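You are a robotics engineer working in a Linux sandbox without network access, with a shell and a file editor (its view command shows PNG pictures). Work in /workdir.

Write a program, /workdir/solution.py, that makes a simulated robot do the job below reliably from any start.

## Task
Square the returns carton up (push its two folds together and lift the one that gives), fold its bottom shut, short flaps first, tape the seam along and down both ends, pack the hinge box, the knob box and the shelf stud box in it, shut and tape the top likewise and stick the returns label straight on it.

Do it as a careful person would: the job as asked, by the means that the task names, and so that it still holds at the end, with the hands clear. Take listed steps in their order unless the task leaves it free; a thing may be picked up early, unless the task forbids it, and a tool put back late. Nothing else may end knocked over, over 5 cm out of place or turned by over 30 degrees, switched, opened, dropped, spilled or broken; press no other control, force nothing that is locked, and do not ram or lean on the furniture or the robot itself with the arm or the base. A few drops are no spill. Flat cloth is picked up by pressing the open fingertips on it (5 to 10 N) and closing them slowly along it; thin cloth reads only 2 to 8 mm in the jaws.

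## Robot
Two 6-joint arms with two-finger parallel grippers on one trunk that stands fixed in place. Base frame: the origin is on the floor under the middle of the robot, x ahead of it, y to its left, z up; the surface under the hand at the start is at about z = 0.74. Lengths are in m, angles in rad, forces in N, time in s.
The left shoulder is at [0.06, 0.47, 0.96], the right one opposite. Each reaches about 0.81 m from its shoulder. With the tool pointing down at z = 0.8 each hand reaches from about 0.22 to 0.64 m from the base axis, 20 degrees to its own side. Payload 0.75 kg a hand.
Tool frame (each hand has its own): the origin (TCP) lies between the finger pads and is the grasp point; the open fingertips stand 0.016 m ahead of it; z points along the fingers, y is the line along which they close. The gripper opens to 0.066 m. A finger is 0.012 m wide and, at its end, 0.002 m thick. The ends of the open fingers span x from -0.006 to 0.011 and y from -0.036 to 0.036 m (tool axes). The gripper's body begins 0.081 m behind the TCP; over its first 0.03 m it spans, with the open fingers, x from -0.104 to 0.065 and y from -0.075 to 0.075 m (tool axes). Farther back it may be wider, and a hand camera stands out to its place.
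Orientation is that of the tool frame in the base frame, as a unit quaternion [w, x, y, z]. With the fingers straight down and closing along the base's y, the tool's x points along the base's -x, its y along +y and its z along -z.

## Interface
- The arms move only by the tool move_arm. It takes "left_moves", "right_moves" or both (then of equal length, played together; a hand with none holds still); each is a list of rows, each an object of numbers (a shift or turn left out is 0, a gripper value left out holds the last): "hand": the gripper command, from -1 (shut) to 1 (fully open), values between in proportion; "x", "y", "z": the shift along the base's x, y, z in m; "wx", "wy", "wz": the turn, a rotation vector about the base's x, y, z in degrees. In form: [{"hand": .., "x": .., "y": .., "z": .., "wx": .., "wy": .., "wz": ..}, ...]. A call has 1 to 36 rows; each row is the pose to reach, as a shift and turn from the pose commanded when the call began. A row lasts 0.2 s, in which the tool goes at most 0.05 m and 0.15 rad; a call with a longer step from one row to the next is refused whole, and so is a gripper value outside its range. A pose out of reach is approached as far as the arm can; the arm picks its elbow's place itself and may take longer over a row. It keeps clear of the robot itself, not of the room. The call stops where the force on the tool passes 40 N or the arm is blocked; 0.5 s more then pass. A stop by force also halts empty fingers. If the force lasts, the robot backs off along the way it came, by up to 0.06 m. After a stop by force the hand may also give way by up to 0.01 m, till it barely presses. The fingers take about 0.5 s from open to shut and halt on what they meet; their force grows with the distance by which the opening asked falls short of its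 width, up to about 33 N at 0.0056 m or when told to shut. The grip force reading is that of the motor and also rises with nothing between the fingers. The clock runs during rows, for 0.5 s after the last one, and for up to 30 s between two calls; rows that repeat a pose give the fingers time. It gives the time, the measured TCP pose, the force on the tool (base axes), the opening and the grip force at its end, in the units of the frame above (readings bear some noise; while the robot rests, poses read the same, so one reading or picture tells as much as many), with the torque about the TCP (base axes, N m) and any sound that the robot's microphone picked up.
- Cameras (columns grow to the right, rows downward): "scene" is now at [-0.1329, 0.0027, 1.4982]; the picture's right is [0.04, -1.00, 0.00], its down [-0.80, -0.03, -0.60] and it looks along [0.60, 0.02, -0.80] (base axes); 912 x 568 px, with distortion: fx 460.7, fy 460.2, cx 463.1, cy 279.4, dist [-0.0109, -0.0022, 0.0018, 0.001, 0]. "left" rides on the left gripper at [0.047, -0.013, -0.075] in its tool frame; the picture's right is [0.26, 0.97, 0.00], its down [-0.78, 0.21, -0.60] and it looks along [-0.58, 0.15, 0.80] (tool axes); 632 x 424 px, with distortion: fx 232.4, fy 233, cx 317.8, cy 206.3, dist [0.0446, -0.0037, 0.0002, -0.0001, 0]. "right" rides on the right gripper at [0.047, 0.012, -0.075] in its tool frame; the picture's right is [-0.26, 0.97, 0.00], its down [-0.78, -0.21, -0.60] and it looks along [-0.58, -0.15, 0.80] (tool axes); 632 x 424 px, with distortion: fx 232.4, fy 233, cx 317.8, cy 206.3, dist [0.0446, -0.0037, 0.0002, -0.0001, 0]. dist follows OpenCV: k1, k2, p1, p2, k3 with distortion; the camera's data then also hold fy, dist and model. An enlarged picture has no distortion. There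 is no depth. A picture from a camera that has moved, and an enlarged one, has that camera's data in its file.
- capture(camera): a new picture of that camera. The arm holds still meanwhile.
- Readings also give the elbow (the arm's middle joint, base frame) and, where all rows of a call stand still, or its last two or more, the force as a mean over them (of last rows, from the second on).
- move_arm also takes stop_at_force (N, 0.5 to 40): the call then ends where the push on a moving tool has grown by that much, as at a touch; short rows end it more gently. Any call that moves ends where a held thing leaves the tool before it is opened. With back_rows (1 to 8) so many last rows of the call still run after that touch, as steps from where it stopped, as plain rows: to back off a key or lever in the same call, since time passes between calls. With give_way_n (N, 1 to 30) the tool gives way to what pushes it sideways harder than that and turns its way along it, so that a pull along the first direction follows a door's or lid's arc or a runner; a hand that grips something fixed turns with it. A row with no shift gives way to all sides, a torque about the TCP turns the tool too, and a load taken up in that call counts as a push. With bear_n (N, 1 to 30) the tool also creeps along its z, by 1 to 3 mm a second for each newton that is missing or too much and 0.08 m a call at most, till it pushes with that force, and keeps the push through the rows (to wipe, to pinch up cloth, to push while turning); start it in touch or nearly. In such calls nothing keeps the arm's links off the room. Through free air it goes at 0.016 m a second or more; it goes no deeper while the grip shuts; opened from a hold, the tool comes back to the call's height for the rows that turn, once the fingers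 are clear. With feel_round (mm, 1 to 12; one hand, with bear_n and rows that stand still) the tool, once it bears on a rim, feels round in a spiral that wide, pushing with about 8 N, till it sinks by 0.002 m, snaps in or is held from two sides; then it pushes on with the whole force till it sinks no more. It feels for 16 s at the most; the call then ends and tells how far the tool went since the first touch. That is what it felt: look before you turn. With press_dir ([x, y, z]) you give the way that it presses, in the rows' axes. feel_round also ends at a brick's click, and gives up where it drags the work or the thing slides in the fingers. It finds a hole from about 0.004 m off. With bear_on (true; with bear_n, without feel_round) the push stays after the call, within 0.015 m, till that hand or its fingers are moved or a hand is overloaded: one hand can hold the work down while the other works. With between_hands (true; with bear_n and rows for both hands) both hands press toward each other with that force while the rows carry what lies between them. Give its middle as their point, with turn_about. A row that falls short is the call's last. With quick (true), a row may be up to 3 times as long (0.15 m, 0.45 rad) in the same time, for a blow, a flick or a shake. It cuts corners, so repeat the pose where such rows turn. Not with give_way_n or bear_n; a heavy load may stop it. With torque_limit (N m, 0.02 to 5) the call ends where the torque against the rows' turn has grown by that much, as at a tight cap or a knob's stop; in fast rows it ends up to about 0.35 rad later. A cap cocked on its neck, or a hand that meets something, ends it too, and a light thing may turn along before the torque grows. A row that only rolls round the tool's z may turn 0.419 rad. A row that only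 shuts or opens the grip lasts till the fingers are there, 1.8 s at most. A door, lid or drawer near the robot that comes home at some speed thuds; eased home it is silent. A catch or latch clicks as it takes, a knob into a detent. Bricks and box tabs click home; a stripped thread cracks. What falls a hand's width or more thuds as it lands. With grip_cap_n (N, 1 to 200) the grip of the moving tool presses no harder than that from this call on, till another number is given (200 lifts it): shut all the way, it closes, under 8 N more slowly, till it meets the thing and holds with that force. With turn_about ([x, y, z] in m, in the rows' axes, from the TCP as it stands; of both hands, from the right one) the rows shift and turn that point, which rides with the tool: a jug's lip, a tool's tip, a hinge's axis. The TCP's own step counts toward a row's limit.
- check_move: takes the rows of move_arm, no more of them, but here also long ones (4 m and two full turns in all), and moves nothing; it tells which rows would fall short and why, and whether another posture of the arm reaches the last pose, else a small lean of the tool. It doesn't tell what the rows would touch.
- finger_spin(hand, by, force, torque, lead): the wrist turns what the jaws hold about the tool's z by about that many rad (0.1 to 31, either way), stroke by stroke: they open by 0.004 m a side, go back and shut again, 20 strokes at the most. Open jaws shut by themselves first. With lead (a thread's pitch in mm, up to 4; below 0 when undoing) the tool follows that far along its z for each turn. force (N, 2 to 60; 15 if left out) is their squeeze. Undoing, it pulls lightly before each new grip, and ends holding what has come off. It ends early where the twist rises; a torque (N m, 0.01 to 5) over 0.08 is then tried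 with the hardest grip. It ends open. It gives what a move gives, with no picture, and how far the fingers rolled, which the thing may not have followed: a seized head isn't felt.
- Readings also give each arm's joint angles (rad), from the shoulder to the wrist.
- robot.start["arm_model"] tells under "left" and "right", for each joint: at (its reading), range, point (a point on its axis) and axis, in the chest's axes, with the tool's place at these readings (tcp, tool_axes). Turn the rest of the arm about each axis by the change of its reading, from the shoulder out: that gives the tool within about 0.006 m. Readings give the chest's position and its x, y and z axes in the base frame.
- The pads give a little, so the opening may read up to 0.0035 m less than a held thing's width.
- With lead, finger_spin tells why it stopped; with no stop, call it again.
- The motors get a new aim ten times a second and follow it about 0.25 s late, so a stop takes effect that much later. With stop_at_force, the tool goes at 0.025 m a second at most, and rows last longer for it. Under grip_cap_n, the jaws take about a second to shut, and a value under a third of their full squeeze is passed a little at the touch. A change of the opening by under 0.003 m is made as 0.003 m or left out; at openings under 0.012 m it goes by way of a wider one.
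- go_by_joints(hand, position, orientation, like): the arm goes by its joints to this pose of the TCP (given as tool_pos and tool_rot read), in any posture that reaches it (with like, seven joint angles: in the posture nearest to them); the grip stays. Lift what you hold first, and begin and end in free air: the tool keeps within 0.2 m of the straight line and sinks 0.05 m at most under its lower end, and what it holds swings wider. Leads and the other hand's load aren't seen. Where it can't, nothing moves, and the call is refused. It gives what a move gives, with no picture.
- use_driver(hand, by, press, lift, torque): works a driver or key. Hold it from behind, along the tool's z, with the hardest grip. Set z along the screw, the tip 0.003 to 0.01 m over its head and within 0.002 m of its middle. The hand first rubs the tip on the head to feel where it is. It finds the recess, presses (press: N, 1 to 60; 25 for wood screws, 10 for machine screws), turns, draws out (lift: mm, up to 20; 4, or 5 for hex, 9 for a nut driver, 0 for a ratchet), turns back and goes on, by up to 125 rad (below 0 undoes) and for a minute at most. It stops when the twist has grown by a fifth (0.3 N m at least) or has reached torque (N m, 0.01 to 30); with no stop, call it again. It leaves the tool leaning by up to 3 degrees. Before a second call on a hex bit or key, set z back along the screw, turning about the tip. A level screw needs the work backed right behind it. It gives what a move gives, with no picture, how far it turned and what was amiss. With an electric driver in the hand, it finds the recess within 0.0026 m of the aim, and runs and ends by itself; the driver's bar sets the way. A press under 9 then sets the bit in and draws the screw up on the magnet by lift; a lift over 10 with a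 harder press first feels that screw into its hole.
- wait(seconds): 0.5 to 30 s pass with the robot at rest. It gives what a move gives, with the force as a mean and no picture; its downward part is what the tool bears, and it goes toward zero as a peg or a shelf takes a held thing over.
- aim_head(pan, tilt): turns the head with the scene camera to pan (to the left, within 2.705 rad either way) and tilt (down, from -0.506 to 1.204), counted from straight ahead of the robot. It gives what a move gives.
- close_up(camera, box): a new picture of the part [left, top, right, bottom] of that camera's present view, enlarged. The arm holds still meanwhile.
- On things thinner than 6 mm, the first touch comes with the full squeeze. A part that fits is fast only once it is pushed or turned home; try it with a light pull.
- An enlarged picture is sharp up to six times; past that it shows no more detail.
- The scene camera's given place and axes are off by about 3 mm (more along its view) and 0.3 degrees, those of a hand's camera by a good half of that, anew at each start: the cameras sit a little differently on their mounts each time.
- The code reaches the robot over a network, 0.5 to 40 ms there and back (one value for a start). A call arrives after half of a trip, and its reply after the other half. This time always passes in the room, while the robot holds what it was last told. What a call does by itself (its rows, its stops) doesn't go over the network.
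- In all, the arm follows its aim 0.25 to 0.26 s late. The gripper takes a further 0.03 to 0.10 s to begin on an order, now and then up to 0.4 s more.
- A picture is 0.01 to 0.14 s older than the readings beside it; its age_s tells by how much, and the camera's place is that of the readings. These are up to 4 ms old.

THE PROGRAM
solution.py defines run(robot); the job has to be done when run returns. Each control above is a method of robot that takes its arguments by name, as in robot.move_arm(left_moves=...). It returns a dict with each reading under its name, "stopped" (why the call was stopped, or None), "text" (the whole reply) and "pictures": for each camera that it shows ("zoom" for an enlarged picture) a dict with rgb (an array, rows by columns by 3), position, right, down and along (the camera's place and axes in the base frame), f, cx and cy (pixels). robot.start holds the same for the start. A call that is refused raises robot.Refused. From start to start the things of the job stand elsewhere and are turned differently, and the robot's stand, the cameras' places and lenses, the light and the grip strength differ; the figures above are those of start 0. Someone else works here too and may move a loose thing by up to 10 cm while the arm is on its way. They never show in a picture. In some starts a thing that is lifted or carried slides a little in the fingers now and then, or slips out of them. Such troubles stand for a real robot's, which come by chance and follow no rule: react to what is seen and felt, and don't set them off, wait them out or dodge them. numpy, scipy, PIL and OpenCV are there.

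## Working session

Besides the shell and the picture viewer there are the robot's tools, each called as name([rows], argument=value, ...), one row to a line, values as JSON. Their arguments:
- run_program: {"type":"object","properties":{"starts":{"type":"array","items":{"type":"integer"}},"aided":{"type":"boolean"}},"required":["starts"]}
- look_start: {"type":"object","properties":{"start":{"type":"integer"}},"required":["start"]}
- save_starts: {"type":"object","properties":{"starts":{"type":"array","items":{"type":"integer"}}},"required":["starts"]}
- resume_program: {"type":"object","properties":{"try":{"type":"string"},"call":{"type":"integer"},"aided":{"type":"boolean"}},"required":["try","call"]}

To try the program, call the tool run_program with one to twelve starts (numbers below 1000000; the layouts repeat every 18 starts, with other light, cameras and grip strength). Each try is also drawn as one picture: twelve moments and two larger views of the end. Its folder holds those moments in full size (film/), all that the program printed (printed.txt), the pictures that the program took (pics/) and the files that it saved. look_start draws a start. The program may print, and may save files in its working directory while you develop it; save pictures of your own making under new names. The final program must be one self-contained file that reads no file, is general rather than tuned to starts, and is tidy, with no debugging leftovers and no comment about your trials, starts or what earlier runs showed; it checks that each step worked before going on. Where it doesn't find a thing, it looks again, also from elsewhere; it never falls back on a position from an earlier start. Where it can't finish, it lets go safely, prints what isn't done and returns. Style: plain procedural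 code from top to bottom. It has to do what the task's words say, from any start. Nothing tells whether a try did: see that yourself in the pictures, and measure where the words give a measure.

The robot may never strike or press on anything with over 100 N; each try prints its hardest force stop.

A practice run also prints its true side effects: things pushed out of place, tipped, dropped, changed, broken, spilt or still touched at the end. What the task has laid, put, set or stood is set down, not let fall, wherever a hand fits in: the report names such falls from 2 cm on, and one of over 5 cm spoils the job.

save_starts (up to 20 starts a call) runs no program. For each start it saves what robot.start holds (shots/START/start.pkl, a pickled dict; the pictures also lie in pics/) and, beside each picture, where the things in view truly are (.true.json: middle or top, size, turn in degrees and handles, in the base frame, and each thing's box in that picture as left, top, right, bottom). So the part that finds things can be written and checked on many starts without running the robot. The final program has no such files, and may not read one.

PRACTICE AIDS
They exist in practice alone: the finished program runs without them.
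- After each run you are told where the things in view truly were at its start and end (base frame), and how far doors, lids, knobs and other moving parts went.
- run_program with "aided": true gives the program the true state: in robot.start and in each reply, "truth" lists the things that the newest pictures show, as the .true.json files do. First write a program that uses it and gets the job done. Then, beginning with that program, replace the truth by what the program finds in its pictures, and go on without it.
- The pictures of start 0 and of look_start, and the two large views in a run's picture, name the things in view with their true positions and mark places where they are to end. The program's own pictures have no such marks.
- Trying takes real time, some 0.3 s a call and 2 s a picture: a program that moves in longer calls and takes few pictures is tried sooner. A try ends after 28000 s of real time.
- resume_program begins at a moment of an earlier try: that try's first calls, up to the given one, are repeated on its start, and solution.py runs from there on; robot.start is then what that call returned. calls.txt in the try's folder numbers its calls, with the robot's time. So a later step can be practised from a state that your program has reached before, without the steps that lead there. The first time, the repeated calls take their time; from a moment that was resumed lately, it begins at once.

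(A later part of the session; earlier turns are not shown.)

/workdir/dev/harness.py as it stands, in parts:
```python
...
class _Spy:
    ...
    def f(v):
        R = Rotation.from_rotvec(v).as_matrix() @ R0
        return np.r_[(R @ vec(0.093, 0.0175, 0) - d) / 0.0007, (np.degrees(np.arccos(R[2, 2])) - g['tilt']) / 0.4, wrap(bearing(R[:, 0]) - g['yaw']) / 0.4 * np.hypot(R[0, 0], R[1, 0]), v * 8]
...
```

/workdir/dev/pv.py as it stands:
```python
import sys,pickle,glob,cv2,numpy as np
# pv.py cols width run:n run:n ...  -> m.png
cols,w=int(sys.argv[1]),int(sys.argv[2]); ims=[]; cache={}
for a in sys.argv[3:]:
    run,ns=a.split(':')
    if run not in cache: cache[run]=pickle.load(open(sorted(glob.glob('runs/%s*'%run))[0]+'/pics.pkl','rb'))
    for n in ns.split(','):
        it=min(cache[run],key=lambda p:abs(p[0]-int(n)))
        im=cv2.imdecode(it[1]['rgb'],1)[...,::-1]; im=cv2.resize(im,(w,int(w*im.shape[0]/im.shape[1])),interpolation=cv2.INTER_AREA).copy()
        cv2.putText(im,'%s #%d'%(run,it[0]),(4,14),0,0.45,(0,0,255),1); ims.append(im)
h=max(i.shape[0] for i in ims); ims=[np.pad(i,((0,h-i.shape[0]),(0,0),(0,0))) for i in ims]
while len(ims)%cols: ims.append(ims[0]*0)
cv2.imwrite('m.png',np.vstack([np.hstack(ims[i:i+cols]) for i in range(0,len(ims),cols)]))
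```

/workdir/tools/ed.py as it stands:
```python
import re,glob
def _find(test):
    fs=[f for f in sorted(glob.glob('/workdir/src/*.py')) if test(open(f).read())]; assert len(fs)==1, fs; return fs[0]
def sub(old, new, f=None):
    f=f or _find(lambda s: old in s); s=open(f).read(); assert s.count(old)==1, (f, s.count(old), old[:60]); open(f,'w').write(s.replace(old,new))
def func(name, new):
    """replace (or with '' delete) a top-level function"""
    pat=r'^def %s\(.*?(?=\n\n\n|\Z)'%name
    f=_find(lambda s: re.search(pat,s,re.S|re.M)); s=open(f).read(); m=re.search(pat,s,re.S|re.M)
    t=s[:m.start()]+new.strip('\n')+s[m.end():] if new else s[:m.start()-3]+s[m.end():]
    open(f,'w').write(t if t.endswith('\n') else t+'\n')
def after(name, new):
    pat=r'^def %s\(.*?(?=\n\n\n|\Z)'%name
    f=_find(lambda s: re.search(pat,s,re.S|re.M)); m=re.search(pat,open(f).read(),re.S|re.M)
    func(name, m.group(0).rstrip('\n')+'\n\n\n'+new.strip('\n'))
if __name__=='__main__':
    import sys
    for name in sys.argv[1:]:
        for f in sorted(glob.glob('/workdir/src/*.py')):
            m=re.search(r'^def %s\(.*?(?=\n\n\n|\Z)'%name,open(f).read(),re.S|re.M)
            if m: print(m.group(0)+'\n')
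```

```bash
cd /workdir && awk '/MARK 929/{p=1} /MARK 1034/{p=0} p' runs/157_start91/log.txt | sed 's/  */ /g; s/\. / /g; s/\.\]/]/g; s/\[ /[/g; s/ TRUE//; s/ lag/ L/; s/-0\([] ]\)/0\1/g' | cut -c1-125; grep -B12 'MARK 929' runs/157_start91/log.txt | cut -c1-200
```

```text
MARK 929 take_gun t=1093 real=1482 O[0.364 -0.028 0.792] y-175.0 t[0 0 1] th89.6 bb=90 bt=73 fb=90 ft=81 lt=96 rb=90 rt=89 
 carton #930 [0.369 -0.028] 4.3 [] m0.89 err [5 -1] -0.7 th89.6 bb=90 bt=73 fb=90 ft=81 lt=96 rb=90 rt=89 
 sight #934 roller [0 0 -7] turn [0 -2 0]
 #935 [69 1 36] L[0 9 8] F[1 1 -2] M0.07 o19.3 [77 2 39] t96 sw0 C[-5 1] 1
 #936 [69 1 29] L[0 9 9] F[0 0 -3] M0.05 o19.3 [77 2 32] t96 sw0 C[-5 1] 1
 #937 [68 2 28] L[1 8 4] F[1 -1 0] M0.21 o19.3 [75 4 32] t96 sw1 C[-5 1] 1
 #938 [68 3 25] L[1 7 2] F[1 -1 0] M0.22 o19.3 [75 3 29] t96 sw1 C[-5 1] 1
 #939 [69 4 21] L[1 6 1] F[1 -1 1] M0.27 o19.3 [75 6 25] t96 sw1 C[-5 1] 1
 #940 [68 4 18] L[1 6 1] F[1 0 1] M0.22 o19.3 [75 6 22] t96 sw1 C[-5 1] 1
 #941 [69 3 14] L[1 7 1] F[1 1 0] M0.23 o19.3 [77 3 17] t96 sw1 C[-5 1] 1
 #942 [68 4 10] L[1 6 0] F[1 0 0] M0.22 o19.3 [77 4 13] t96 sw1 C[-5 1] 1
 #943 [68 5 8] L[1 5 -2] F[1 -1 3] M0.32 o19.3 [74 7 12] t96 sw2 C[-5 1] 1
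 #944 [68 6 7] L[1 4 -4] F[0 0 4] M0.43 o19.3 [76 8 11] t96 sw2 C[-5 1] 1
 sight #945 roller [5 -1 -3] turn [0 -1 0]
 #946 [69 10 11] L[12 -2 -3] F[-5 -2 5] M0.55 o19.5 [77 5 9] t97 sw1 C[-5 1] 1
 #947 [82 3 11] L[11 -1 -1] F[-5 -2 2] M0.52 o19.5 [87 -1 10] t97 sw1 C[-5 1] 1
 #948 [93 1 11] L[12 -1 0] F[-6 -2 1] M0.46 o19.5 [98 -4 10] t97 sw1 C[-5 1] 1
 #949 [112 -7 5] L[5 6 7] F[-4 -3 -2] M-0.13 o19.3 [118 -11 4] t97 sw0 C[-5 1] 1
 #950 [113 -13 -18] L[-8 16 26] F[11 3 -5] M-0.79 o19.7 [125 -18 -22] t95 sw0 C[-5 1] 1
 #951 [107 -12 48] L[7 4 34] F[0 0 -7] M0.07 o19.3 [116 -14 45] t98 sw0 C[-5 1] 1
 #952 [98 -76 54] L[1 6 24] F[7 2 -4] M0.09 o19.3 [109 -76 50] t97 sw0 C[-5 1] 1
 carton #953 [0.369 -0.028] 4.4 [] m0.89 err [5 0] -0.6 th89.6 bb=90 bt=78 fb=90 ft=90 lt=96 rb=90 rt=90 
 tape #954 .#.#.##### near wall False
 sight #958 roller [5 -1 -2] turn [0 -1 0]
 #959 [71 0 48] L[3 5 16] F[3 2 -4] M0.06 o19.3 [81 -1 44] t95 sw1 C[-5 1] 1
 #962 [69 -1 28] L[2 7 8] F[0 -1 -2] M0.10 o19.3 [79 -3 25] t96 sw0 C[-5 1] 1
 #963 [70 1 28] L[2 5 3] F[1 -1 1] M0.18 o19.3 [81 -1 25] t95 sw0 C[-5 1] 1
 #964 [70 1 26] L[1 5 0] F[2 -1 1] M0.19 o19.3 [81 -1 23] t95 sw0 C[-5 1] 1
 #965 [70 2 21] L[1 4 -1] F[1 -1 3] M0.28 o19.3 [77 -1 19] t96 sw0 C[-5 1] 1
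 #966 [70 2 19] L[1 4 -1] F[1 0 2] M0.30 o19.3 [80 -1 15] t96 sw0 C[-5 1] 1
 #967 [71 3 16] L[1 3 -2] F[0 1 2] M0.26 o19.3 [79 0 13] t96 sw0 C[-5 1] 1
 #968 [70 2 13] L[2 4 -2] F[0 -1 2] M0.25 o19.3 [78 0 11] t96 sw0 C[-5 1] 1
 #969 [70 2 12] L[1 4 -5] F[2 1 4] M0.33 o19.3 [80 -1 9] t96 sw0 C[-5 1] 1
 #970 [71 3 12] L[1 2 -8] F[1 0 5] M0.42 o19.3 [78 -1 10] t96 sw0 C[-5 1] 1
 sight #971 roller [5 -1 -4] turn [0 -1 0]
 #972 [73 6 11] L[11 -2 -7] F[-5 -2 5] M0.60 o19.3 [78 0 9] t98 sw-1 C[-5 1] 1
 #973 [84 4 11] L[12 -4 -4] F[-7 -3 3] M0.60 o19.5 [88 -3 10] t98 sw-1 C[-5 1] 1
 #974 [96 1 11] L[12 -3 -2] F[-6 -2 3] M0.58 o19.5 [100 -7 10] t98 sw-1 C[-5 1] 1
 #975 [118 -10 1] L[2 7 9] F[-4 -3 -3] M-0.17 o19.3 [124 -14 -1] t97 sw-2 C[-5 1] 1
 #976 [115 -14 -20] L[-8 17 27] F[11 2 -5] M-0.54 o19.3 [126 -22 -23] t96 sw-3 C[-5 1] 1
 #977 [108 -15 48] L[8 3 34] F[1 1 -6] M0.04 o19.3 [119 -16 44] t98 sw-2 C[-5 1] 1
 #978 [99 -80 53] L[3 6 25] F[8 3 -4] M0.07 o19.3 [109 -83 49] t98 sw-1 C[-5 1] 1
 carton #979 [0.369 -0.028] 4.5 [] m0.89 err [5 0] -0.5 th89.6 bb=90 bt=78 fb=90 ft=90 lt=96 rb=90 rt=90 
 tape #980 .#.#.##### near wall False
 sight #984 roller [5 -1 13] turn [0 4 0]
 #985 [71 0 39] L[3 6 24] F[6 3 -5] M0.01 o18.9 [78 -1 34] t96 sw1 C[-5 1] 1
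 #988 [71 1 39] L[3 9 11] F[-2 -1 -2] M0.05 o18.9 [78 1 34] t96 sw0 C[-5 1] 1
 #989 [73 2 36] L[1 8 8] F[1 -1 -2] M0.10 o18.9 [80 1 31] t95 sw1 C[-5 1] 1
 #990 [73 2 30] L[1 8 8] F[1 0 -2] M0.04 o18.9 [80 1 25] t95 sw1 C[-5 1] 1
 #991 [73 4 28] L[1 6 4] F[2 0 1] M0.18 o18.9 [80 1 24] t95 sw0 C[-5 1] 1
 #992 [73 5 27] L[1 5 1] F[1 -1 2] M0.27 o18.9 [80 0 22] t95 sw0 C[-5 1] 1
 #993 [73 5 23] L[1 5 1] F[0 -1 1] M0.31 o18.9 [80 -1 19] t95 sw0 C[-5 1] 1
 #994 [73 5 21] L[1 5 0] F[1 -1 2] M0.32 o18.9 [80 0 17] t95 sw0 C[-5 1] 1
 #995 [73 6 19] L[1 4 -1] F[1 0 1] M0.29 o18.9 [80 1 14] t95 sw0 C[-5 1] 1
 #996 [73 6 16] L[1 4 -1] F[2 -1 2] M0.29 o18.9 [80 -1 11] t95 sw0 C[-5 1] 1
 #997 [73 7 14] L[1 3 -3] F[1 0 3] M0.33 o18.9 [80 0 10] t95 sw1 C[-5 1] 1
 #998 [73 8 14] L[1 2 -5] F[0 -2 5] M0.37 o18.9 [80 0 10] t95 sw1 C[-5 1] 1
 sight #999 roller [3 -1 8] turn [0 3 0]
 #1000 [75 7 11] L[11 -3 -5] F[-6 -3 5] M0.68 o18.9 [80 0 9] t96 sw-1 C[-5 1] 1
 #1001 [87 2 11] L[11 -3 -2] F[-6 -2 3] M0.58 o18.9 [91 -4 10] t97 sw-1 C[-5 1] 1
 #1002 [98 0 11] L[12 -2 0] F[-7 -2 3] M0.50 o18.9 [103 -6 9] t96 sw-1 C[-5 1] 1
 #1003 [118 -11 0] L[4 8 12] F[-7 -3 -4] M-0.09 o18.9 [126 -15 -3] t95 sw-2 C[-5 1] 1
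 #1004 [116 -15 -22] L[-6 18 30] F[11 4 -5] M-0.50 o18.9 [127 -20 -25] t95 sw-3 C[-5 1] 1
 #1005 [109 -16 49] L[9 3 34] F[2 1 -6] M0.03 o18.9 [119 -21 45] t97 sw-3 C[-5 1] 1
 #1006 [103 -77 65] L[1 7 26] F[8 3 -5] M0.07 o18.9 [113 -81 61] t96 sw-1 C[-5 1] 1
 carton #1007 [0.369 -0.028] 4.5 [] m0.89 err [5 0] -0.5 th89.6 bb=90 bt=78 fb=90 ft=90 lt=96 rb=90 rt=90 
 tape #1008 .###.##### near wall False
Trying again, because the tape does not take
 #1014 [227 -553 -65] L[4 -3 7] F[3 0 -3] M-0.14 o18.9 [232 -549 -85] t3 sw11 C[-5 1] 1
 gun [0.491 -0.547] 16 no truth 1
MARK 1018 put_gun_back t=1171 real=1668 O[0.364 -0.028 0.792] y-175.0 t[0 0 1] th89.6 bb=90 bt=78 fb=90 ft=90 lb=90 lt=96 rb=
 gun [0.492 -0.547] 16 no truth 1
 gun by hand [0.491 -0.551] 16 err [-2 -3] -0.8
 gripped o19.7 miss[1 0 -2] L-7 F5
 #1034 [168 -582 -41] L[9 -5 17] F[4 -2 -7] M0.20 o19.3 [170 -579 -40] t48 sw-27 C[-5 1] 1
   carton #862 [ 0.374 -0.04 ] 9.5 [-60. -50.  89.  90.] m0.93 err [ 5. -0.] -0.5  th89.6 bt=-57 fb=90 ft=-64 lb=90 lt=96 rb=90 rt=88 
   carton #865 [ 0.373 -0.038] 10.3 [] m0.95 err [3. 1.] 0.3  th89.6 bb=90 bt=-57 fb=90 ft=-64 lb=90 lt=96 rt=88 
   carton #878 [ 0.374 -0.041] 8.7 [ 8.  6. 90. 96.] m0.97 err [ 4. -1.] -1.3  th89.6 bb=90 bt=6 fb=90 ft=7 lb=90 lt=96 rt=87 
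   carton #893 [ 0.375 -0.046] 8.9 [ 9. 26. 90. 94.] m0.97 err [ 5. -2.] -1.1  th89.6 bb=90 bt=22 fb=90 ft=7 lt=96 rt=87 
   carton #907 [ 0.375 -0.042] 9.3 [68. 56. 90. 86.] m0.91 err [ 5. -0.] -0.7  th89.6 bb=90 bt=22 fb=90 ft=90 lb=90 lt=96 rt=90 
   carton #913 [ 0.369 -0.028] 4.3 [] m0.89 err [ 5. -0.] -0.7  th89.6 bb=90 bt=72 fb=90 ft=80 lb=90 lt=96 rb=90 rt=89 
   raised flap False  th89.6 bb=90 bt=72 fb=90 ft=80 lb=90 lt=96 rb=90 rt=89 
MARK 914 fold_long t=1069 real=1438 O[ 0.364 -0.028  0.792] y-175.0 t[-0. -0.  1.] th89.6 bb=90 bt=72 fb=90 ft=80 lb=90 lt=96 rb=90 rt=89 
   gun [ 0.509 -0.54 ] 17 no truth 1
   gun by hand [ 0.509 -0.545] 17 err [-1. -4.] -1.0
   gripped o19.9 miss[ 0  0 -2] lag-9 F12
    #929 [ 183 -571  -45] lag[ 9 -6 18] F[ 4 -1 -8] M0.25 o19.3 TRUE [ 183. -574.  -42.] t49 sw-28 C[-5.  1.] 1
MARK 929 take_gun t=1093 real=1482 O[ 0.364 -0.028  0.792] y-175.0 t[-0. -0.  1.] th89.6 bb=90 bt=73 fb=90 ft=81 lt=96 rb=90 rt=89 
```

```bash
cd /workdir && cat > dev/topstat.py <<'P'
import re,sys,glob,numpy as np
num=lambda s:[float(x) for x in s.split()]
for d in sorted(sum([glob.glob('runs/%s_*'%r) for r in sys.argv[1:]],[])):
    rows=[];out=[];sights=0
    for l in open(d+'/log.txt'):
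        m=re.match(r'\s+#(\d+) \[(.*?)\] lag\[(.*?)\] F\[(.*?)\] M(\S+) o(\S+) TRUE \[(.*?)\]',l)
        if m: rows.append((int(m[1]),num(m[2]),num(m[7]),float(m[5])))
        if 'sight #' in l: rows=[]
        m=re.match(r'\s+tape #(\d+) (\S+)',l)
        if m and len(rows)>2 and int(m[1])-rows[-1][0]<4:
            r=rows[:-2]; on=[x for x in r if x[2][2]>6]; fell=any(x[2][2]<=6 for x in r)
            if on:
                k=int(np.argmax([x[1][0] for x in on]))
                out.append('%d/%d%s>%d %s'%(on[k][1][0],on[k][2][0],'F' if fell else '',r[-1][2][0],m[2][5:]))
            rows=[]
    print(d[5:].replace('_start','/'),' | '.join(out[:7]))
P
python3 dev/topstat.py 150 156 157
```

```text
150/27 107/102>4 ##### | 108/95>-3 ##### | 105/96>1 ##### | 107/96>17 ##### | 60/55>25 #####
150/39 
150/41 107/100>1 ##### | 106/101>4 ##### | 104/111>110 ....# | 90/92>13 ##### | 106/95>0 #####
150/42 107/112F>126 ....# | 91/95>7 ##### | 104/104>10 ##### | 92/99F>127 ....# | 90/95>6 ##### | 96/100F>126 ...## | 65/69>6 #####
150/43 102/97>0 ##### | 108/99>0 ##### | 107/100>0 ##### | 106/97>22 #####
150/45 107/108>9 ##### | 107/105>9 #####
150/47 110/111F>125 ....# | 87/89>7 ##### | 108/108>108 ...## | 59/59>5 ##### | 105/106>7 ##### | 106/106>6 #####
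150/48 107/109>9 ##### | 113/119F>121 ...## | 59/65>12 #####
150/53 107/100>1 ##### | 109/87>-13 ####. | 109/88>73 ####. | 119/100>71 ##### | 108/101>-2 ##### | 106/94>18 #####
150/58 107/96>-4 ##### | 105/97>23 ##### | 104/90>-5 ##### | 107/96>18 #####
150/62 106/100>1 ##### | 105/92>-5 ####. | 108/95>82 ##### | 107/98>1 ##### | 106/99>24 #####
150/63 107/90>-5 ##### | 105/88>16 ####. | 113/99>79 ##### | 106/99>1 ##### | 105/92>-4 ..### | 60/51>-6 #####
156/44 107/105>4 ##### | 107/102>2 ##### | 105/102>3 ##### | 106/100>24 #####
156/49 107/93>-5 ##### | 106/101>1 ##### | 107/99>22 #####
156/52 108/104>6 ##### | 106/104>3 ##### | 105/103>8 ##### | 106/102>3 #####
156/54 107/98>-1 ##### | 106/90>-6 ####. | 111/93>76 ##### | 103/95>1 #.### | 60/48>16 #.### | 61/53>18 #.### | 107/94>-6 .....
156/57 105/108>12 ##### | 106/103>10 ##### | 101/101>11 ..### | 62/63>9 #####
156/61 105/103>5 ##### | 108/97>-6 ##### | 108/96>-2 ##### | 106/101>1 #####
156/64 107/111F>127 ....# | 91/93>10 ##### | 107/107>9 ##### | 107/111F>125 ...## | 68/74>13 #####
156/66 106/101>8 ##### | 107/97>-3 ##### | 106/103>7 ##### | 106/97>-2 #####
156/68 107/108>9 ##### | 108/102>5 ##### | 106/107>9 ##### | 108/108>12 ##### | 68/69>7 #####
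156/73 105/105>6 ##### | 109/113F>125 ...## | 64/69>7 ##### | 95/102F>128 ##### | 111/118F>119 ..... | 96/104F>121 ..... | 97/101F>125 ...##
156/76 107/99>-2 ##### | 107/98>21 ##### | 108/100>3 ##### | 105/96>22 #####
156/81 107/104>7 ##### | 108/105>6 ##### | 106/103>8 ##### | 107/103>7 #####
157/59 98/107F>126 ....# | 97/108F>127 ....# | 100/110F>126 ....# | 93/100F>126 ....# | 100/110F>127 ....# | 98/108F>130 ....# | 107/112F>126 ....#
157/60 105/107>12 #####
157/69 
157/72 107/102>4 ##### | 107/100>1 ##### | 106/98>0 ##### | 105/96>21 #####
157/75 106/108>11 ##### | 107/106>9 ##### | 99/100F>126 #.### | 101/102F>127 #.### | 102/100F>126 #.### | 105/106>7 #.### | 61/60>30 #####
157/79 105/101>5 ##### | 106/97>-3 ##### | 107/102>2 ##### | 106/98>1 #####
157/80 105/101>4 ##### | 105/99>5 ##### | 106/103>5 ##### | 106/99>24 #####
157/82 107/107>10 ##### | 106/104>10 #####
157/84 110/110>6 ##### | 106/105>6 ##### | 109/109>7 #####
157/91 107/105>10 ##### | 107/109>10 ##### | 93/98F>125 ##### | 96/100F>126 ##### | 98/103F>127 ##### | 101/105F>125 ##### | 101/102F>126 #####
157/94 107/101>3 ##### | 107/94>-3 ##### | 105/98>0 ##### | 107/100>24 #####
157/99 108/104>9 ##### | 107/97>0 ##### | 106/103>6 ##### | 106/102>3 #####
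```

```bash
cd /workdir && python3 dev/pv.py 3 520 157_start91:954,1008,1225 157_start59:352,453,556 2>&1 | tail -3; grep -n 'tape #' runs/157_start59/log.txt runs/157_start91/log.txt | cut -c1-80 | tail -24; python3 tools/ed.py find_tape
```

```text
runs/157_start59/log.txt:103:   tape #352 .........# near wall False
runs/157_start59/log.txt:123:   tape #375 .........# near wall False
runs/157_start59/log.txt:143:   tape #399 .........# near wall False
runs/157_start59/log.txt:178:   tape #458 .........# near wall False
runs/157_start59/log.txt:197:   tape #480 .........# near wall False
runs/157_start59/log.txt:216:   tape #502 .........# near wall False
runs/157_start59/log.txt:250:   tape #558 ...#.....# near wall False
runs/157_start59/log.txt:270:   tape #581 ...#....## near wall False
runs/157_start59/log.txt:288:   tape #602 ...#....## near wall False
runs/157_start91/log.txt:107:   tape #342 .#.#.##### near wall False
runs/157_start91/log.txt:161:   tape #417 .....##### near wall False
runs/157_start91/log.txt:213:   tape #531 ########## near wall True
runs/157_start91/log.txt:277:   tape #617 ########## near wall True
runs/157_start91/log.txt:295:   tape #675 ########## near wall True
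runs/157_start91/log.txt:313:   tape #718 .......... near wall False
runs/157_start91/log.txt:376:   tape #954 .#.#.##### near wall False
runs/157_start91/log.txt:397:   tape #980 .#.#.##### near wall False
runs/157_start91/log.txt:420:   tape #1008 .###.##### near wall False
runs/157_start91/log.txt:451:   tape #1060 .###.##### near wall False
runs/157_start91/log.txt:472:   tape #1085 .###.##### near wall False
runs/157_start91/log.txt:491:   tape #1108 .###.##### near wall False
runs/157_start91/log.txt:523:   tape #1162 .###.##### near wall False
runs/157_start91/log.txt:546:   tape #1190 .###.##### near wall False
runs/157_start91/log.txt:569:   tape #1218 .###.##### near wall False
def find_tape(picture, O, yaw):
    """The places along the seam that are seen to be bare, and whether tape runs down the near wall."""
    u, n = heading(yaw), heading(yaw + 90)

    def bare(point, run):
        points = np.array([[point + run * a + n * b for a in (-0.004, 0, 0.004)] for b in np.linspace(-0.018, 0.018, 10)])
        tape, card = (sample(picture, mask, points).sum() for mask in (picture['orange'], picture['card'] & ~picture['orange']))
        return card > max(tape, 4)

    gaps = [along for along in SEAM_SPOTS if bare(lid(O) + u * along, u)]
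    return gaps, not any(bare(lid(O) - u * HALF_LONG - Z * down, Z) for down in (0.016, 0.037))
```

View /workdir/m.png

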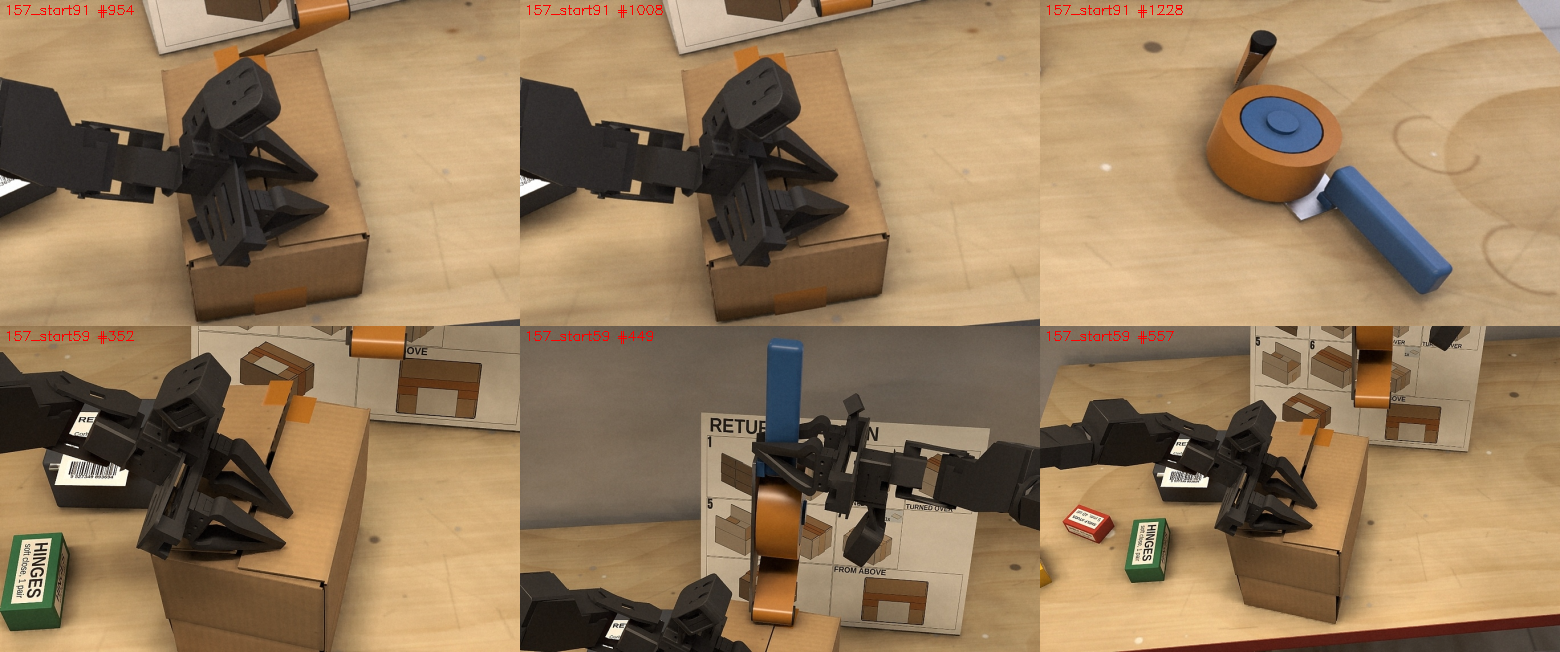

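```bash
cd /workdir && cat > dev/topstat2.py <<'P'
import re,sys,glob,numpy as np
num=lambda s:[float(x) for x in s.split()]
ok=[];fall=[]
for d in sorted(sum([glob.glob('runs/%s_*'%r) for r in sys.argv[1:]],[])):
    rows=[]
    for l in open(d+'/log.txt'):
        m=re.match(r'\s+#(\d+) \[(.*?)\] lag\[(.*?)\] F\[(.*?)\] M(\S+) o(\S+) TRUE \[(.*?)\]',l)
        if m: rows.append((int(m[1]),num(m[2]),num(m[7]),float(m[5])))
        if 'sight #' in l: rows=[]
        m=re.match(r'\s+tape #(\d+) (\S+)',l)
        if m and len(rows)>2 and int(m[1])-rows[-1][0]<4:
            r=rows[:-2]; f=[i for i,x in enumerate(r) if x[2][2]<=6 and x[2][0]>105]
            if f: x=r[f[0]]; p=r[f[0]-1]; fall.append((x[1][0],x[1][2],x[3],x[2][0],x[2][2],p[1][0],p[1][2],p[3],p[2][0]))
            else:
                k=int(np.argmax([x[1][0] for x in r])); ok+= [(x[1][2],x[3]) for x in r[:k+1]]
            rows=[]
ok=np.array(ok); print('out legs z',np.percentile(ok[:,0],[0,1,5,50,100]),'M',np.percentile(ok[:,1],[0,1,5,50,100]))
print(' | '.join('%d %d %.2f (%d %d) prev %d %d %.2f (%d)'%f for f in fall))
P
python3 dev/topstat2.py 150 156 157; grep -n 'tape #' runs/156_start54/log.txt | cut -c1-60 | tail -12
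```

```text
out legs z [ 5.   5.2  6.  10.  12. ] M [-0.09   0.332  0.41   0.54   0.83 ]
118 -10 -0.62 (126 -13) prev 107 11 0.36 (112) | 111 5 -0.07 (119 3) prev 92 11 0.53 (99) | 114 5 -0.03 (119 3) prev 96 10 0.54 (100) | 121 -9 -0.51 (125 -11) prev 110 11 0.11 (111) | 114 -4 -0.29 (120 3) prev 113 4 -0.03 (119) | 126 -2 -0.24 (125 -7) prev 118 9 0.41 (106) | 118 -6 -0.60 (127 -7) prev 107 10 0.27 (111) | 117 4 -0.39 (121 2) prev 107 11 0.42 (111) | 118 -14 -0.36 (125 -16) prev 109 10 0.08 (113) | 115 1 -0.25 (124 0) prev 95 11 0.47 (102) | 110 -7 -0.20 (119 5) prev 111 1 0.07 (118) | 114 -7 0.09 (121 2) prev 96 7 0.46 (104) | 115 -2 0.04 (123 1) prev 97 12 0.46 (101) | 114 -7 0.03 (126 -8) prev 98 10 0.52 (107) | 116 -6 0.02 (127 -6) prev 97 11 0.52 (108) | 117 -4 0.08 (127 -5) prev 100 11 0.48 (110) | 111 2 0.11 (123 1) prev 93 10 0.66 (100) | 117 -8 0.04 (127 -8) prev 100 10 0.34 (110) | 117 -4 0.04 (130 -7) prev 98 11 0.47 (108) | 113 -28 -0.27 (126 -29) prev 107 9 0.26 (112) | 116 -12 0.03 (128 -13) prev 105 8 -0.11 (117) | 115 -10 0.04 (127 -12) prev 100 10 0.13 (112) | 115 5 -0.03 (118 3) prev 99 11 0.47 (100) | 121 1 -0.14 (124 -1) prev 101 10 0.53 (102) | 123 -4 -0.16 (126 -5) prev 102 10 0.57 (100) | 115 7 -0.41 (117 5) prev 107 11 0.44 (108) | 116 7 -0.00 (116 5) prev 96 12 0.51 (96) | 123 -2 -0.17 (125 -3) prev 100 11 0.46 (101) | 114 7 -0.25 (118 4) prev 107 11 0.55 (107) | 119 4 0.01 (120 2) prev 98 11 0.59 (99) | 118 4 0.04 (119 3) prev 99 10 0.51 (98) | 112 5 -0.13 (118 4) prev 93 11 0.46 (98) | 118 1 -0.17 (124 -1) prev 96 11 0.58 (100) | 118 0 -0.09 (126 -3) prev 98 11 0.50 (103) | 112 5 -0.18 (118 4) prev 101 10 0.54 (105) | 119 -4 -0.02 (126 -6) prev 101 10 0.63 (102) | 119 -3 -0.06 (124 -2) prev 101 9 0.43 (108) | 113 5 0.01 (118 4) prev 100 11 0.52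 (103) | 118 -1 -0.08 (124 -3) prev 100 9 0.60 (100) | 120 -4 0.05 (125 -6) prev 105 10 0.53 (106)
426:   tape #989 .##..#.### near wall False
445:   tape #1011 .##..#.### near wall False
492:   tape #1074 .......### near wall False
543:   tape #1176 #.#....... near wall False
570:   tape #1206 #.#....... near wall False
592:   tape #1232 #.#....### near wall False
642:   tape #1302 ###....### near wall True
690:   tape #1416 #.....#### near wall False
712:   tape #1441 #...###### near wall True
717:   tape #1455 ##..###### near wall True
763:   tape #1566 #.#.###### near wall False
768:   tape #1579 ########## near wall True
```

```bash
cd /workdir && ./r.sh 156_start54 940 965; ./r.sh 156_start54 1150 1175;  python3 dev/pv.py 3 520 156_start54:1074,1176,1302,1416,1455,1579 2>&1 | tail -3; grep -n 'TWIST' src/c_poses.py src/h_tape.py | head
```

```text
 #940 [67 2 37] L[2 4 8] F[0 0 -3] M0.08 o19.6 [65 0 46] t97 sw0
 #942 [71 -2 29] L[1 5 8] F[1 1 -3] M0.06 o19.6 [69 -3 38] t97 sw0
 #943 [71 -1 23] L[2 5 8] F[1 0 -3] M0.13 o19.6 [69 -3 33] t97 sw0
 #944 [71 -1 16] L[1 5 9] F[0 0 -2] M0.08 o19.6 [69 -3 25] t97 sw0
 #945 [72 1 14] L[1 3 5] F[0 0 -1] M0.16 o19.6 [70 0 23] t97 sw0
 #946 [71 0 11] L[1 4 2] F[1 0 1] M0.18 o19.6 [69 0 20] t97 sw1
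 #947 [71 0 8] L[2 4 0] F[0 0 1] M0.21 o19.6 [68 -1 17] t98 sw1
 #948 [71 1 4] L[1 3 -1] F[0 0 1] M0.31 o19.6 [68 0 13] t98 sw1
 #949 [71 1 1] L[1 3 -1] F[0 0 2] M0.28 o19.6 [68 1 10] t98 sw1
 #950 [72 2 1] L[1 2 -4] F[0 -1 3] M0.37 o19.6 [70 0 10] t97 sw1
 #952 [76 4 10] L[8 -2 -3] F[-6 -1 2] M0.57 o19.8 [69 1 11] t99 sw0
 #953 [89 1 10] L[7 -1 0] F[-5 0 3] M0.55 o19.8 [81 -3 10] t99 sw0
 #954 [103 -1 10] L[5 0 2] F[-5 -2 0] M0.44 o19.8 [95 -6 10] t99 sw-1
 #955 [97 -2 9] L[-1 2 2] F[5 3 4] M0.45 o19.8 [89 -8 9] t100 sw0
 #956 [88 -4 9] L[-4 5 2] F[5 1 5] M0.50 o19.8 [81 -13 9] t99 sw-1
 #957 [76 -2 9] L[-4 6 3] F[6 2 3] M0.42 o19.8 [69 -12 9] t100 sw-1
 #958 [64 0 9] L[-3 5 3] F[5 2 3] M0.40 o19.8 [54 -12 11] t100 sw-2
 #959 [53 0 9] L[-4 4 3] F[6 2 4] M0.42 o19.8 [43 -13 11] t100 sw-2
 #960 [39 1 9] L[-3 4 2] F[5 3 3] M0.45 o19.8 [32 -11 9] t100 sw-2
 #961 [27 0 9] L[-3 4 2] F[4 2 2] M0.41 o19.8 [18 -12 10] t100 sw-2
 #962 [15 0 9] L[-3 4 2] F[4 1 3] M0.37 o19.8 [8 -12 9] t100 sw-2
 #963 [8 0 8] L[-3 4 1] F[5 1 2] M0.41 o19.8 [1 -11 9] t100 sw-2
 #964 [6 -5 59] L[2 7 26] F[-1 0 -6] M0.02 o19.3 [3 -9 58] t99 sw-2
 #965 [101 -84 68] L[2 7 11] F[-5 -1 -5] M0.01 o19.3 [100 -86 65] t98 sw0
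 #1150 [71 2 35] L[3 7 5] F[0 0 -2] M0.05 o19.6 [67 -18 43] t97 sw-2
 #1151 [71 1 29] L[3 7 5] F[0 1 -2] M0.06 o19.6 [66 -17 37] t97 sw-2
 #1152 [71 2 23] L[3 7 5] F[-1 0 -2] M0.09 o19.6 [66 -16 31] t97 sw-2
 #1153 [71 2 17] L[2 6 6] F[1 1 -2] M0.07 o19.6 [68 -16 24] t97 sw-1
 #1154 [72 2 11] L[2 6 5] F[0 1 -2] M0.10 o19.6 [66 -17 20] t98 sw-2
 #1155 [71 2 5] L[3 7 6] F[0 1 -2] M0.05 o19.6 [67 -18 13] t97 sw-2
 #1156 [71 3 2] L[3 5 3] F[1 1 0] M0.15 o19.6 [67 -17 9] t97 sw-1
 #1157 [71 6 2] L[3 3 -3] F[0 1 2] M0.27 o19.6 [65 -15 10] t98 sw-1
 #1158 [71 8 2] L[3 1 -6] F[1 -1 3] M0.39 o19.6 [67 -16 10] t98 sw-1
 #1160 [77 -6 9] L[9 1 -5] F[-3 -2 3] M0.58 o20.0 [66 -16 10] t100 sw-3
 #1161 [88 -3 8] L[10 2 -2] F[-2 -3 2] M0.55 o20.0 [76 -15 10] t100 sw-4
 #1162 [101 -3 8] L[9 4 0] F[-3 -3 2] M0.56 o20.2 [88 -15 10] t101 sw-5
 #1163 [107 -2 8] L[9 5 2] F[-3 -4 0] M0.41 o20.2 [94 -14 10] t100 sw-5
 #1164 [107 0 8] L[-4 3 2] F[4 2 2] M0.36 o20.0 [94 -15 10] t101 sw-6
 #1165 [94 2 8] L[-3 2 1] F[3 3 2] M0.41 o20.2 [81 -15 10] t101 sw-6
 #1166 [82 1 8] L[-3 2 0] F[4 3 2] M0.40 o20.2 [69 -16 10] t101 sw-6
 #1167 [70 1 8] L[-3 2 0] F[4 3 1] M0.44 o20.2 [56 -18 11] t101 sw-6
 #1168 [58 0 7] L[-3 2 0] F[1 3 1] M0.35 o20.2 [43 -15 11] t101 sw-6
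 #1169 [44 1 7] L[-1 1 -1] F[3 3 2] M0.43 o20.2 [32 -16 10] t101 sw-6
 #1170 [34 0 7] L[-3 1 -2] F[2 3 2] M0.41 o20.0 [19 -19 11] t101 sw-6
 #1171 [22 -1 7] L[-2 2 -2] F[2 3 3] M0.44 o20.2 [8 -19 11] t101 sw-6
 #1172 [9 -1 7] L[-2 2 -2] F[2 3 2] M0.39 o20.2 [-6 -21 11] t101 sw-6
 #1173 [7 -12 55] L[5 12 25] F[0 1 -7] M0.04 o19.6 [5 -12 52] t97 sw-4
 #1174 [106 -77 71] L[-2 5 16] F[3 2 -6] M-0.00 o19.6 [104 -76 67] t97 sw1
```

View /workdir/m.png

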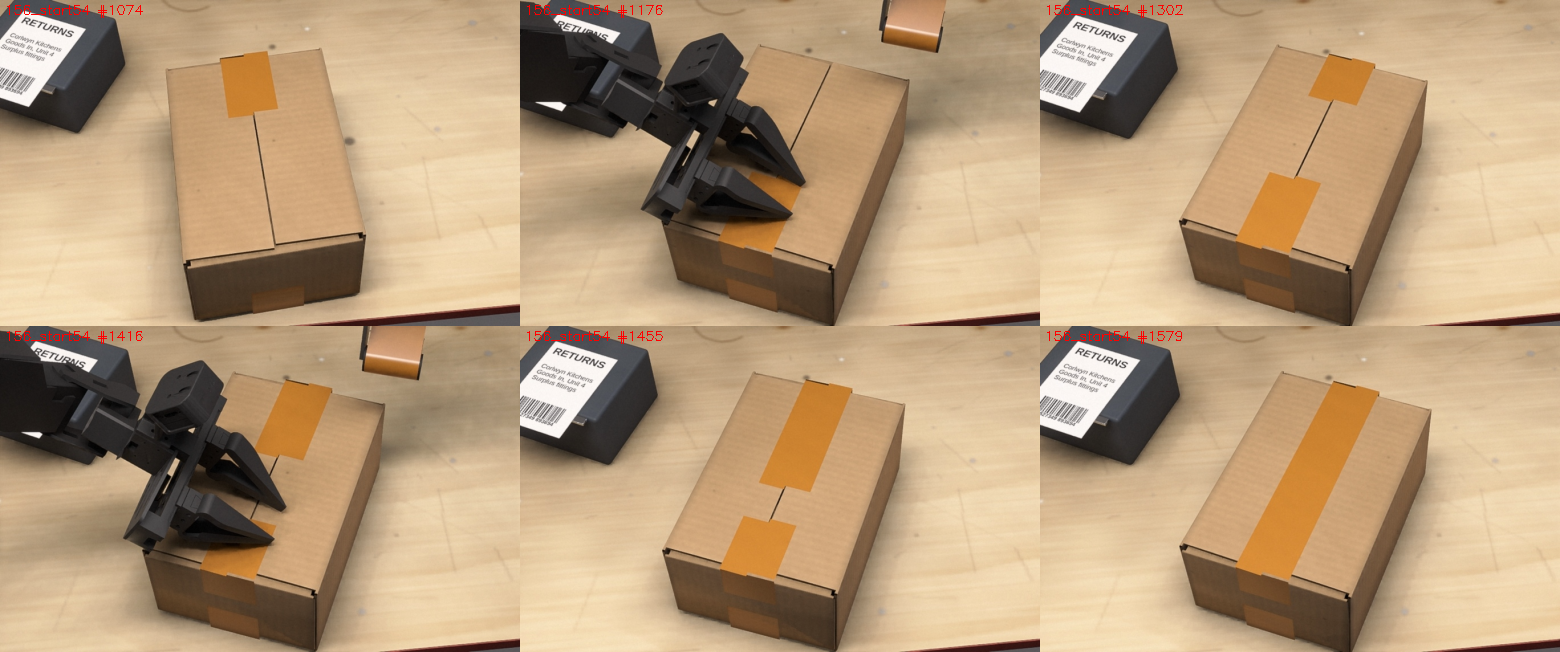

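```bash
cd /workdir && cat > dev/topstat3.py <<'P'
import re,sys,glob,numpy as np
num=lambda s:[float(x) for x in s.split()]
for d in sorted(sum([glob.glob('runs/%s_*'%r) for r in sys.argv[1:]],[])):
    rows=[];out=[]
    for l in open(d+'/log.txt'):
        m=re.match(r'\s+#(\d+) \[(.*?)\] lag\[(.*?)\] F\[(.*?)\] M(\S+) o(\S+) TRUE \[(.*?)\]',l)
        if m: rows.append((int(m[1]),num(m[2]),num(m[7]),float(m[5])))
        if 'sight #' in l: rows=[]
        m=re.match(r'\s+tape #(\d+) (\S+)',l)
        if m and len(rows)>2 and int(m[1])-rows[-1][0]<4:
            r=rows[:-2]
            if not any(x[2][2]<=6 and x[2][0]>105 for x in r): out.append('%d:%d/%d(%d)'%(r[0][0],r[0][2][1]-r[0][1][1],r[-1][2][1]-r[-1][1][1],r[-1][2][1]))
            rows=[]
    print(d[5:].replace('_start','/'),' '.join(out[:9]))
P
python3 dev/topstat3.py 150 156 157; python3 tools/ed.py find_hanging_gun tape_in_view lid_in_view
```

```text
150/27 519:-4/-2(-2) 700:-3/-6(-5) 1090:-5/-7(-6) 1279:-8/-16(-15) 1617:-7/-8(-9)
150/39 
150/41 333:0/-1(-1) 529:3/0(0) 939:-1/-5(-10) 968:-2/-6(-6) 1161:0/2(2)
150/42 347:3/-1(-2) 547:-3/-7(-6) 973:1/-7(-7) 1168:0/-6(-6)
150/43 429:3/2(2) 634:-8/-12(-13) 1252:-4/-5(-5) 1473:0/0(0)
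150/45 590:-3/1(1) 755:0/-1(0)
150/47 315:4/4(4) 485:0/1(-3) 513:-1/-1(-2) 909:-3/-5(-5) 1060:-2/-3(-2)
150/48 490:3/-2(-2) 1174:-2/-5(-4)
150/53 361:1/-1(0) 557:-3/-1(-1) 592:4/3(2) 625:3/-3(-3) 1041:-4/-3(-4) 1231:1/0(0)
150/58 404:3/1(2) 602:-5/-8(-8) 1002:-5/-9(-9) 1188:-6/-4(-5)
150/62 418:1/-1(0) 625:-2/-3(-3) 661:1/-3(-4) 1059:0/-10(-8) 1219:0/-6(-6)
150/63 615:7/5(6) 794:1/0(1) 823:-3/-3(-2) 1231:-5/-6(-6) 1422:-9/-14(-13) 1455:-8/-9(-10)
156/44 376:0/-2(-2) 558:0/-7(-7) 953:-2/-4(-5) 1116:1/-3(-3)
156/49 375:3/0(0) 975:-5/-5(-5) 1140:1/0(0)
156/52 406:10/5(5) 591:-2/-5(-5) 1001:-3/-6(-5) 1164:0/-3(-3)
156/54 314:-4/-7(-7) 505:-11/-11(-11) 539:-7/-5(-5) 952:-3/-11(-11) 982:-11/-10(-12) 1004:-9/-12(-13) 1160:-10/-20(-21) 1189:-10/-37(-37) 1407:-11/-12(-13)
156/57 403:6/3(4) 585:1/0(0) 986:-2/-19(-19) 1028:4/0(0)
156/61 444:5/0(-1) 647:-6/-5(-5) 1087:2/-6(-6) 1292:-2/1(1)
156/64 507:6/0(0) 1108:-4/-8(-7) 1291:1/2(3)
156/66 490:-4/-7(-7) 685:-3/-7(-7) 1098:-5/-9(-9) 1277:0/-3(-2)
156/68 386:-3/-6(-5) 559:0/-1(-2) 967:-7/-12(-11) 1128:-4/-6(-6) 1324:-7/-9(-10)
156/73 325:-1/-5(-5) 532:3/-4(-4) 1203:-6/-5(-4) 1370:-3/-10(-10)
156/76 360:0/0(-1) 544:0/-1(-1) 934:-2/-7(-7) 1125:-2/-2(-1)
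156/81 450:3/1(0) 635:2/-1(-1) 1044:-2/-4(-4) 1219:-6/-8(-6)
157/59 
157/60 346:6/3(4)
157/69 
157/72 313:-1/-2(-1) 495:1/-7(-6) 900:-4/-6(-6) 1065:-1/-2(-2)
157/75 366:4/3(3) 561:0/-6(-6) 1072:-6/-15(-14) 1105:-4/-7(-8) 1464:2/1(0) 1652:1/1(0)
157/79 439:2/2(2) 645:-6/-7(-7) 1082:-9/-13(-13) 1283:-5/-8(-8)
157/80 390:4/2(3) 571:-2/-1(0) 1023:-5/-6(-5) 1191:1/0(0)
157/82 417:0/0(0) 609:-3/-4(-4)
157/84 480:6/-1(-1) 1075:-2/-5(-6) 1251:0/-13(-13)
157/91 326:-1/-2(-1) 515:-2/-4(-4)
157/94 377:-1/-4(-4) 575:-2/-11(-11) 971:-3/-3(-3) 1144:1/-2(-1)
157/99 487:5/-2(-1) 687:-6/-6(-6) 1095:-6/-10(-10) 1282:-6/-6(-6)
def find_hanging_gun(picture, middle, R, ignored):
    """Where the roller of the gun in the hand is, and the gun's axes as it has swung; None if it is not there."""
    def pose(slip, aside, swing, tilt):
        swung = R @ turn(Y, swing) @ turn(Z, tilt)
        return middle + R @ (GUN_GRIP + X * slip + Z * aside) - swung @ GUN_GRIP, swung

    placed = lambda parts: lambda *values: pose(*values)[0] + parts @ pose(*values)[1].T
    eye, plate = (picture['position'] - middle) @ R, cuboid(vec(0.05, -0.01, -0.033), np.eye(3), vec(0.2, 0.14, 0.022))
    hidden, layers = picture['dark'] | picture['blue'] | ignored, []
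    if eye[2] < 0:
        hidden |= picture['card'] | (draw(picture, placed(plate[None])(0, 0, 0, 0)) > 0)
    for colour, parts in (('blue', gun_parts()['handle'][None]), ('orange', tape_in_view(eye))):
        near = morph(draw(picture, np.vstack([placed(parts)(0, 0, swing, 0) for swing in (-12, 0, 12)])), cv2.MORPH_DILATE, 15)
        found = [mask for mask in patches(morph(picture[colour] & ~ignored, cv2.MORPH_OPEN, 3), 8) if near[mask].mean() > 0.3]
        if not found:
            return None
        layers.append((np.any(found, axis=0), hidden, placed(parts)))
    values, match = fit(picture, layers, [(0, 0, swing, 0) for swing in (0, -20, -10, 10, 20)], (0.01, 0.005, 4, 3),
                        vec(0.005, 0, 0, 0.004))
    middle, swung = pose(*values)
    return (middle + swung @ ROLLER, R @ turn(Y, values[2])) if match > 0.5 else None

def tape_in_view(eye):
    """The faces of the gun's tape that show from a place in its frame; the gun's plate covers one side of the roll."""
    front, back = ([ROLL + heading(bearing(eye) + a) * 0.054 for a in np.linspace(-90, last, 7)] for last in (90, -270))
    side = Z * 0.025
    edges = list(zip(front, front[1:])) + [(ROLL, ROLLER), (ROLLER, ROLLER + heading(bearing(eye) + 90) * 0.012)]
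    faces = [(a - side, a + side, b - side, b + side) for a, b in edges]
    return np.array(faces + [vec(*front[i:i + 2], *back[i:i + 2]) + side for i in range(6) if eye[2] > 0])

def lid_in_view(picture, length, width):
    O, yaw = S['carton']
    return draw(picture, [cuboid(lid(O), turn(Z, yaw), vec(length, width, 0))]) > 0
```

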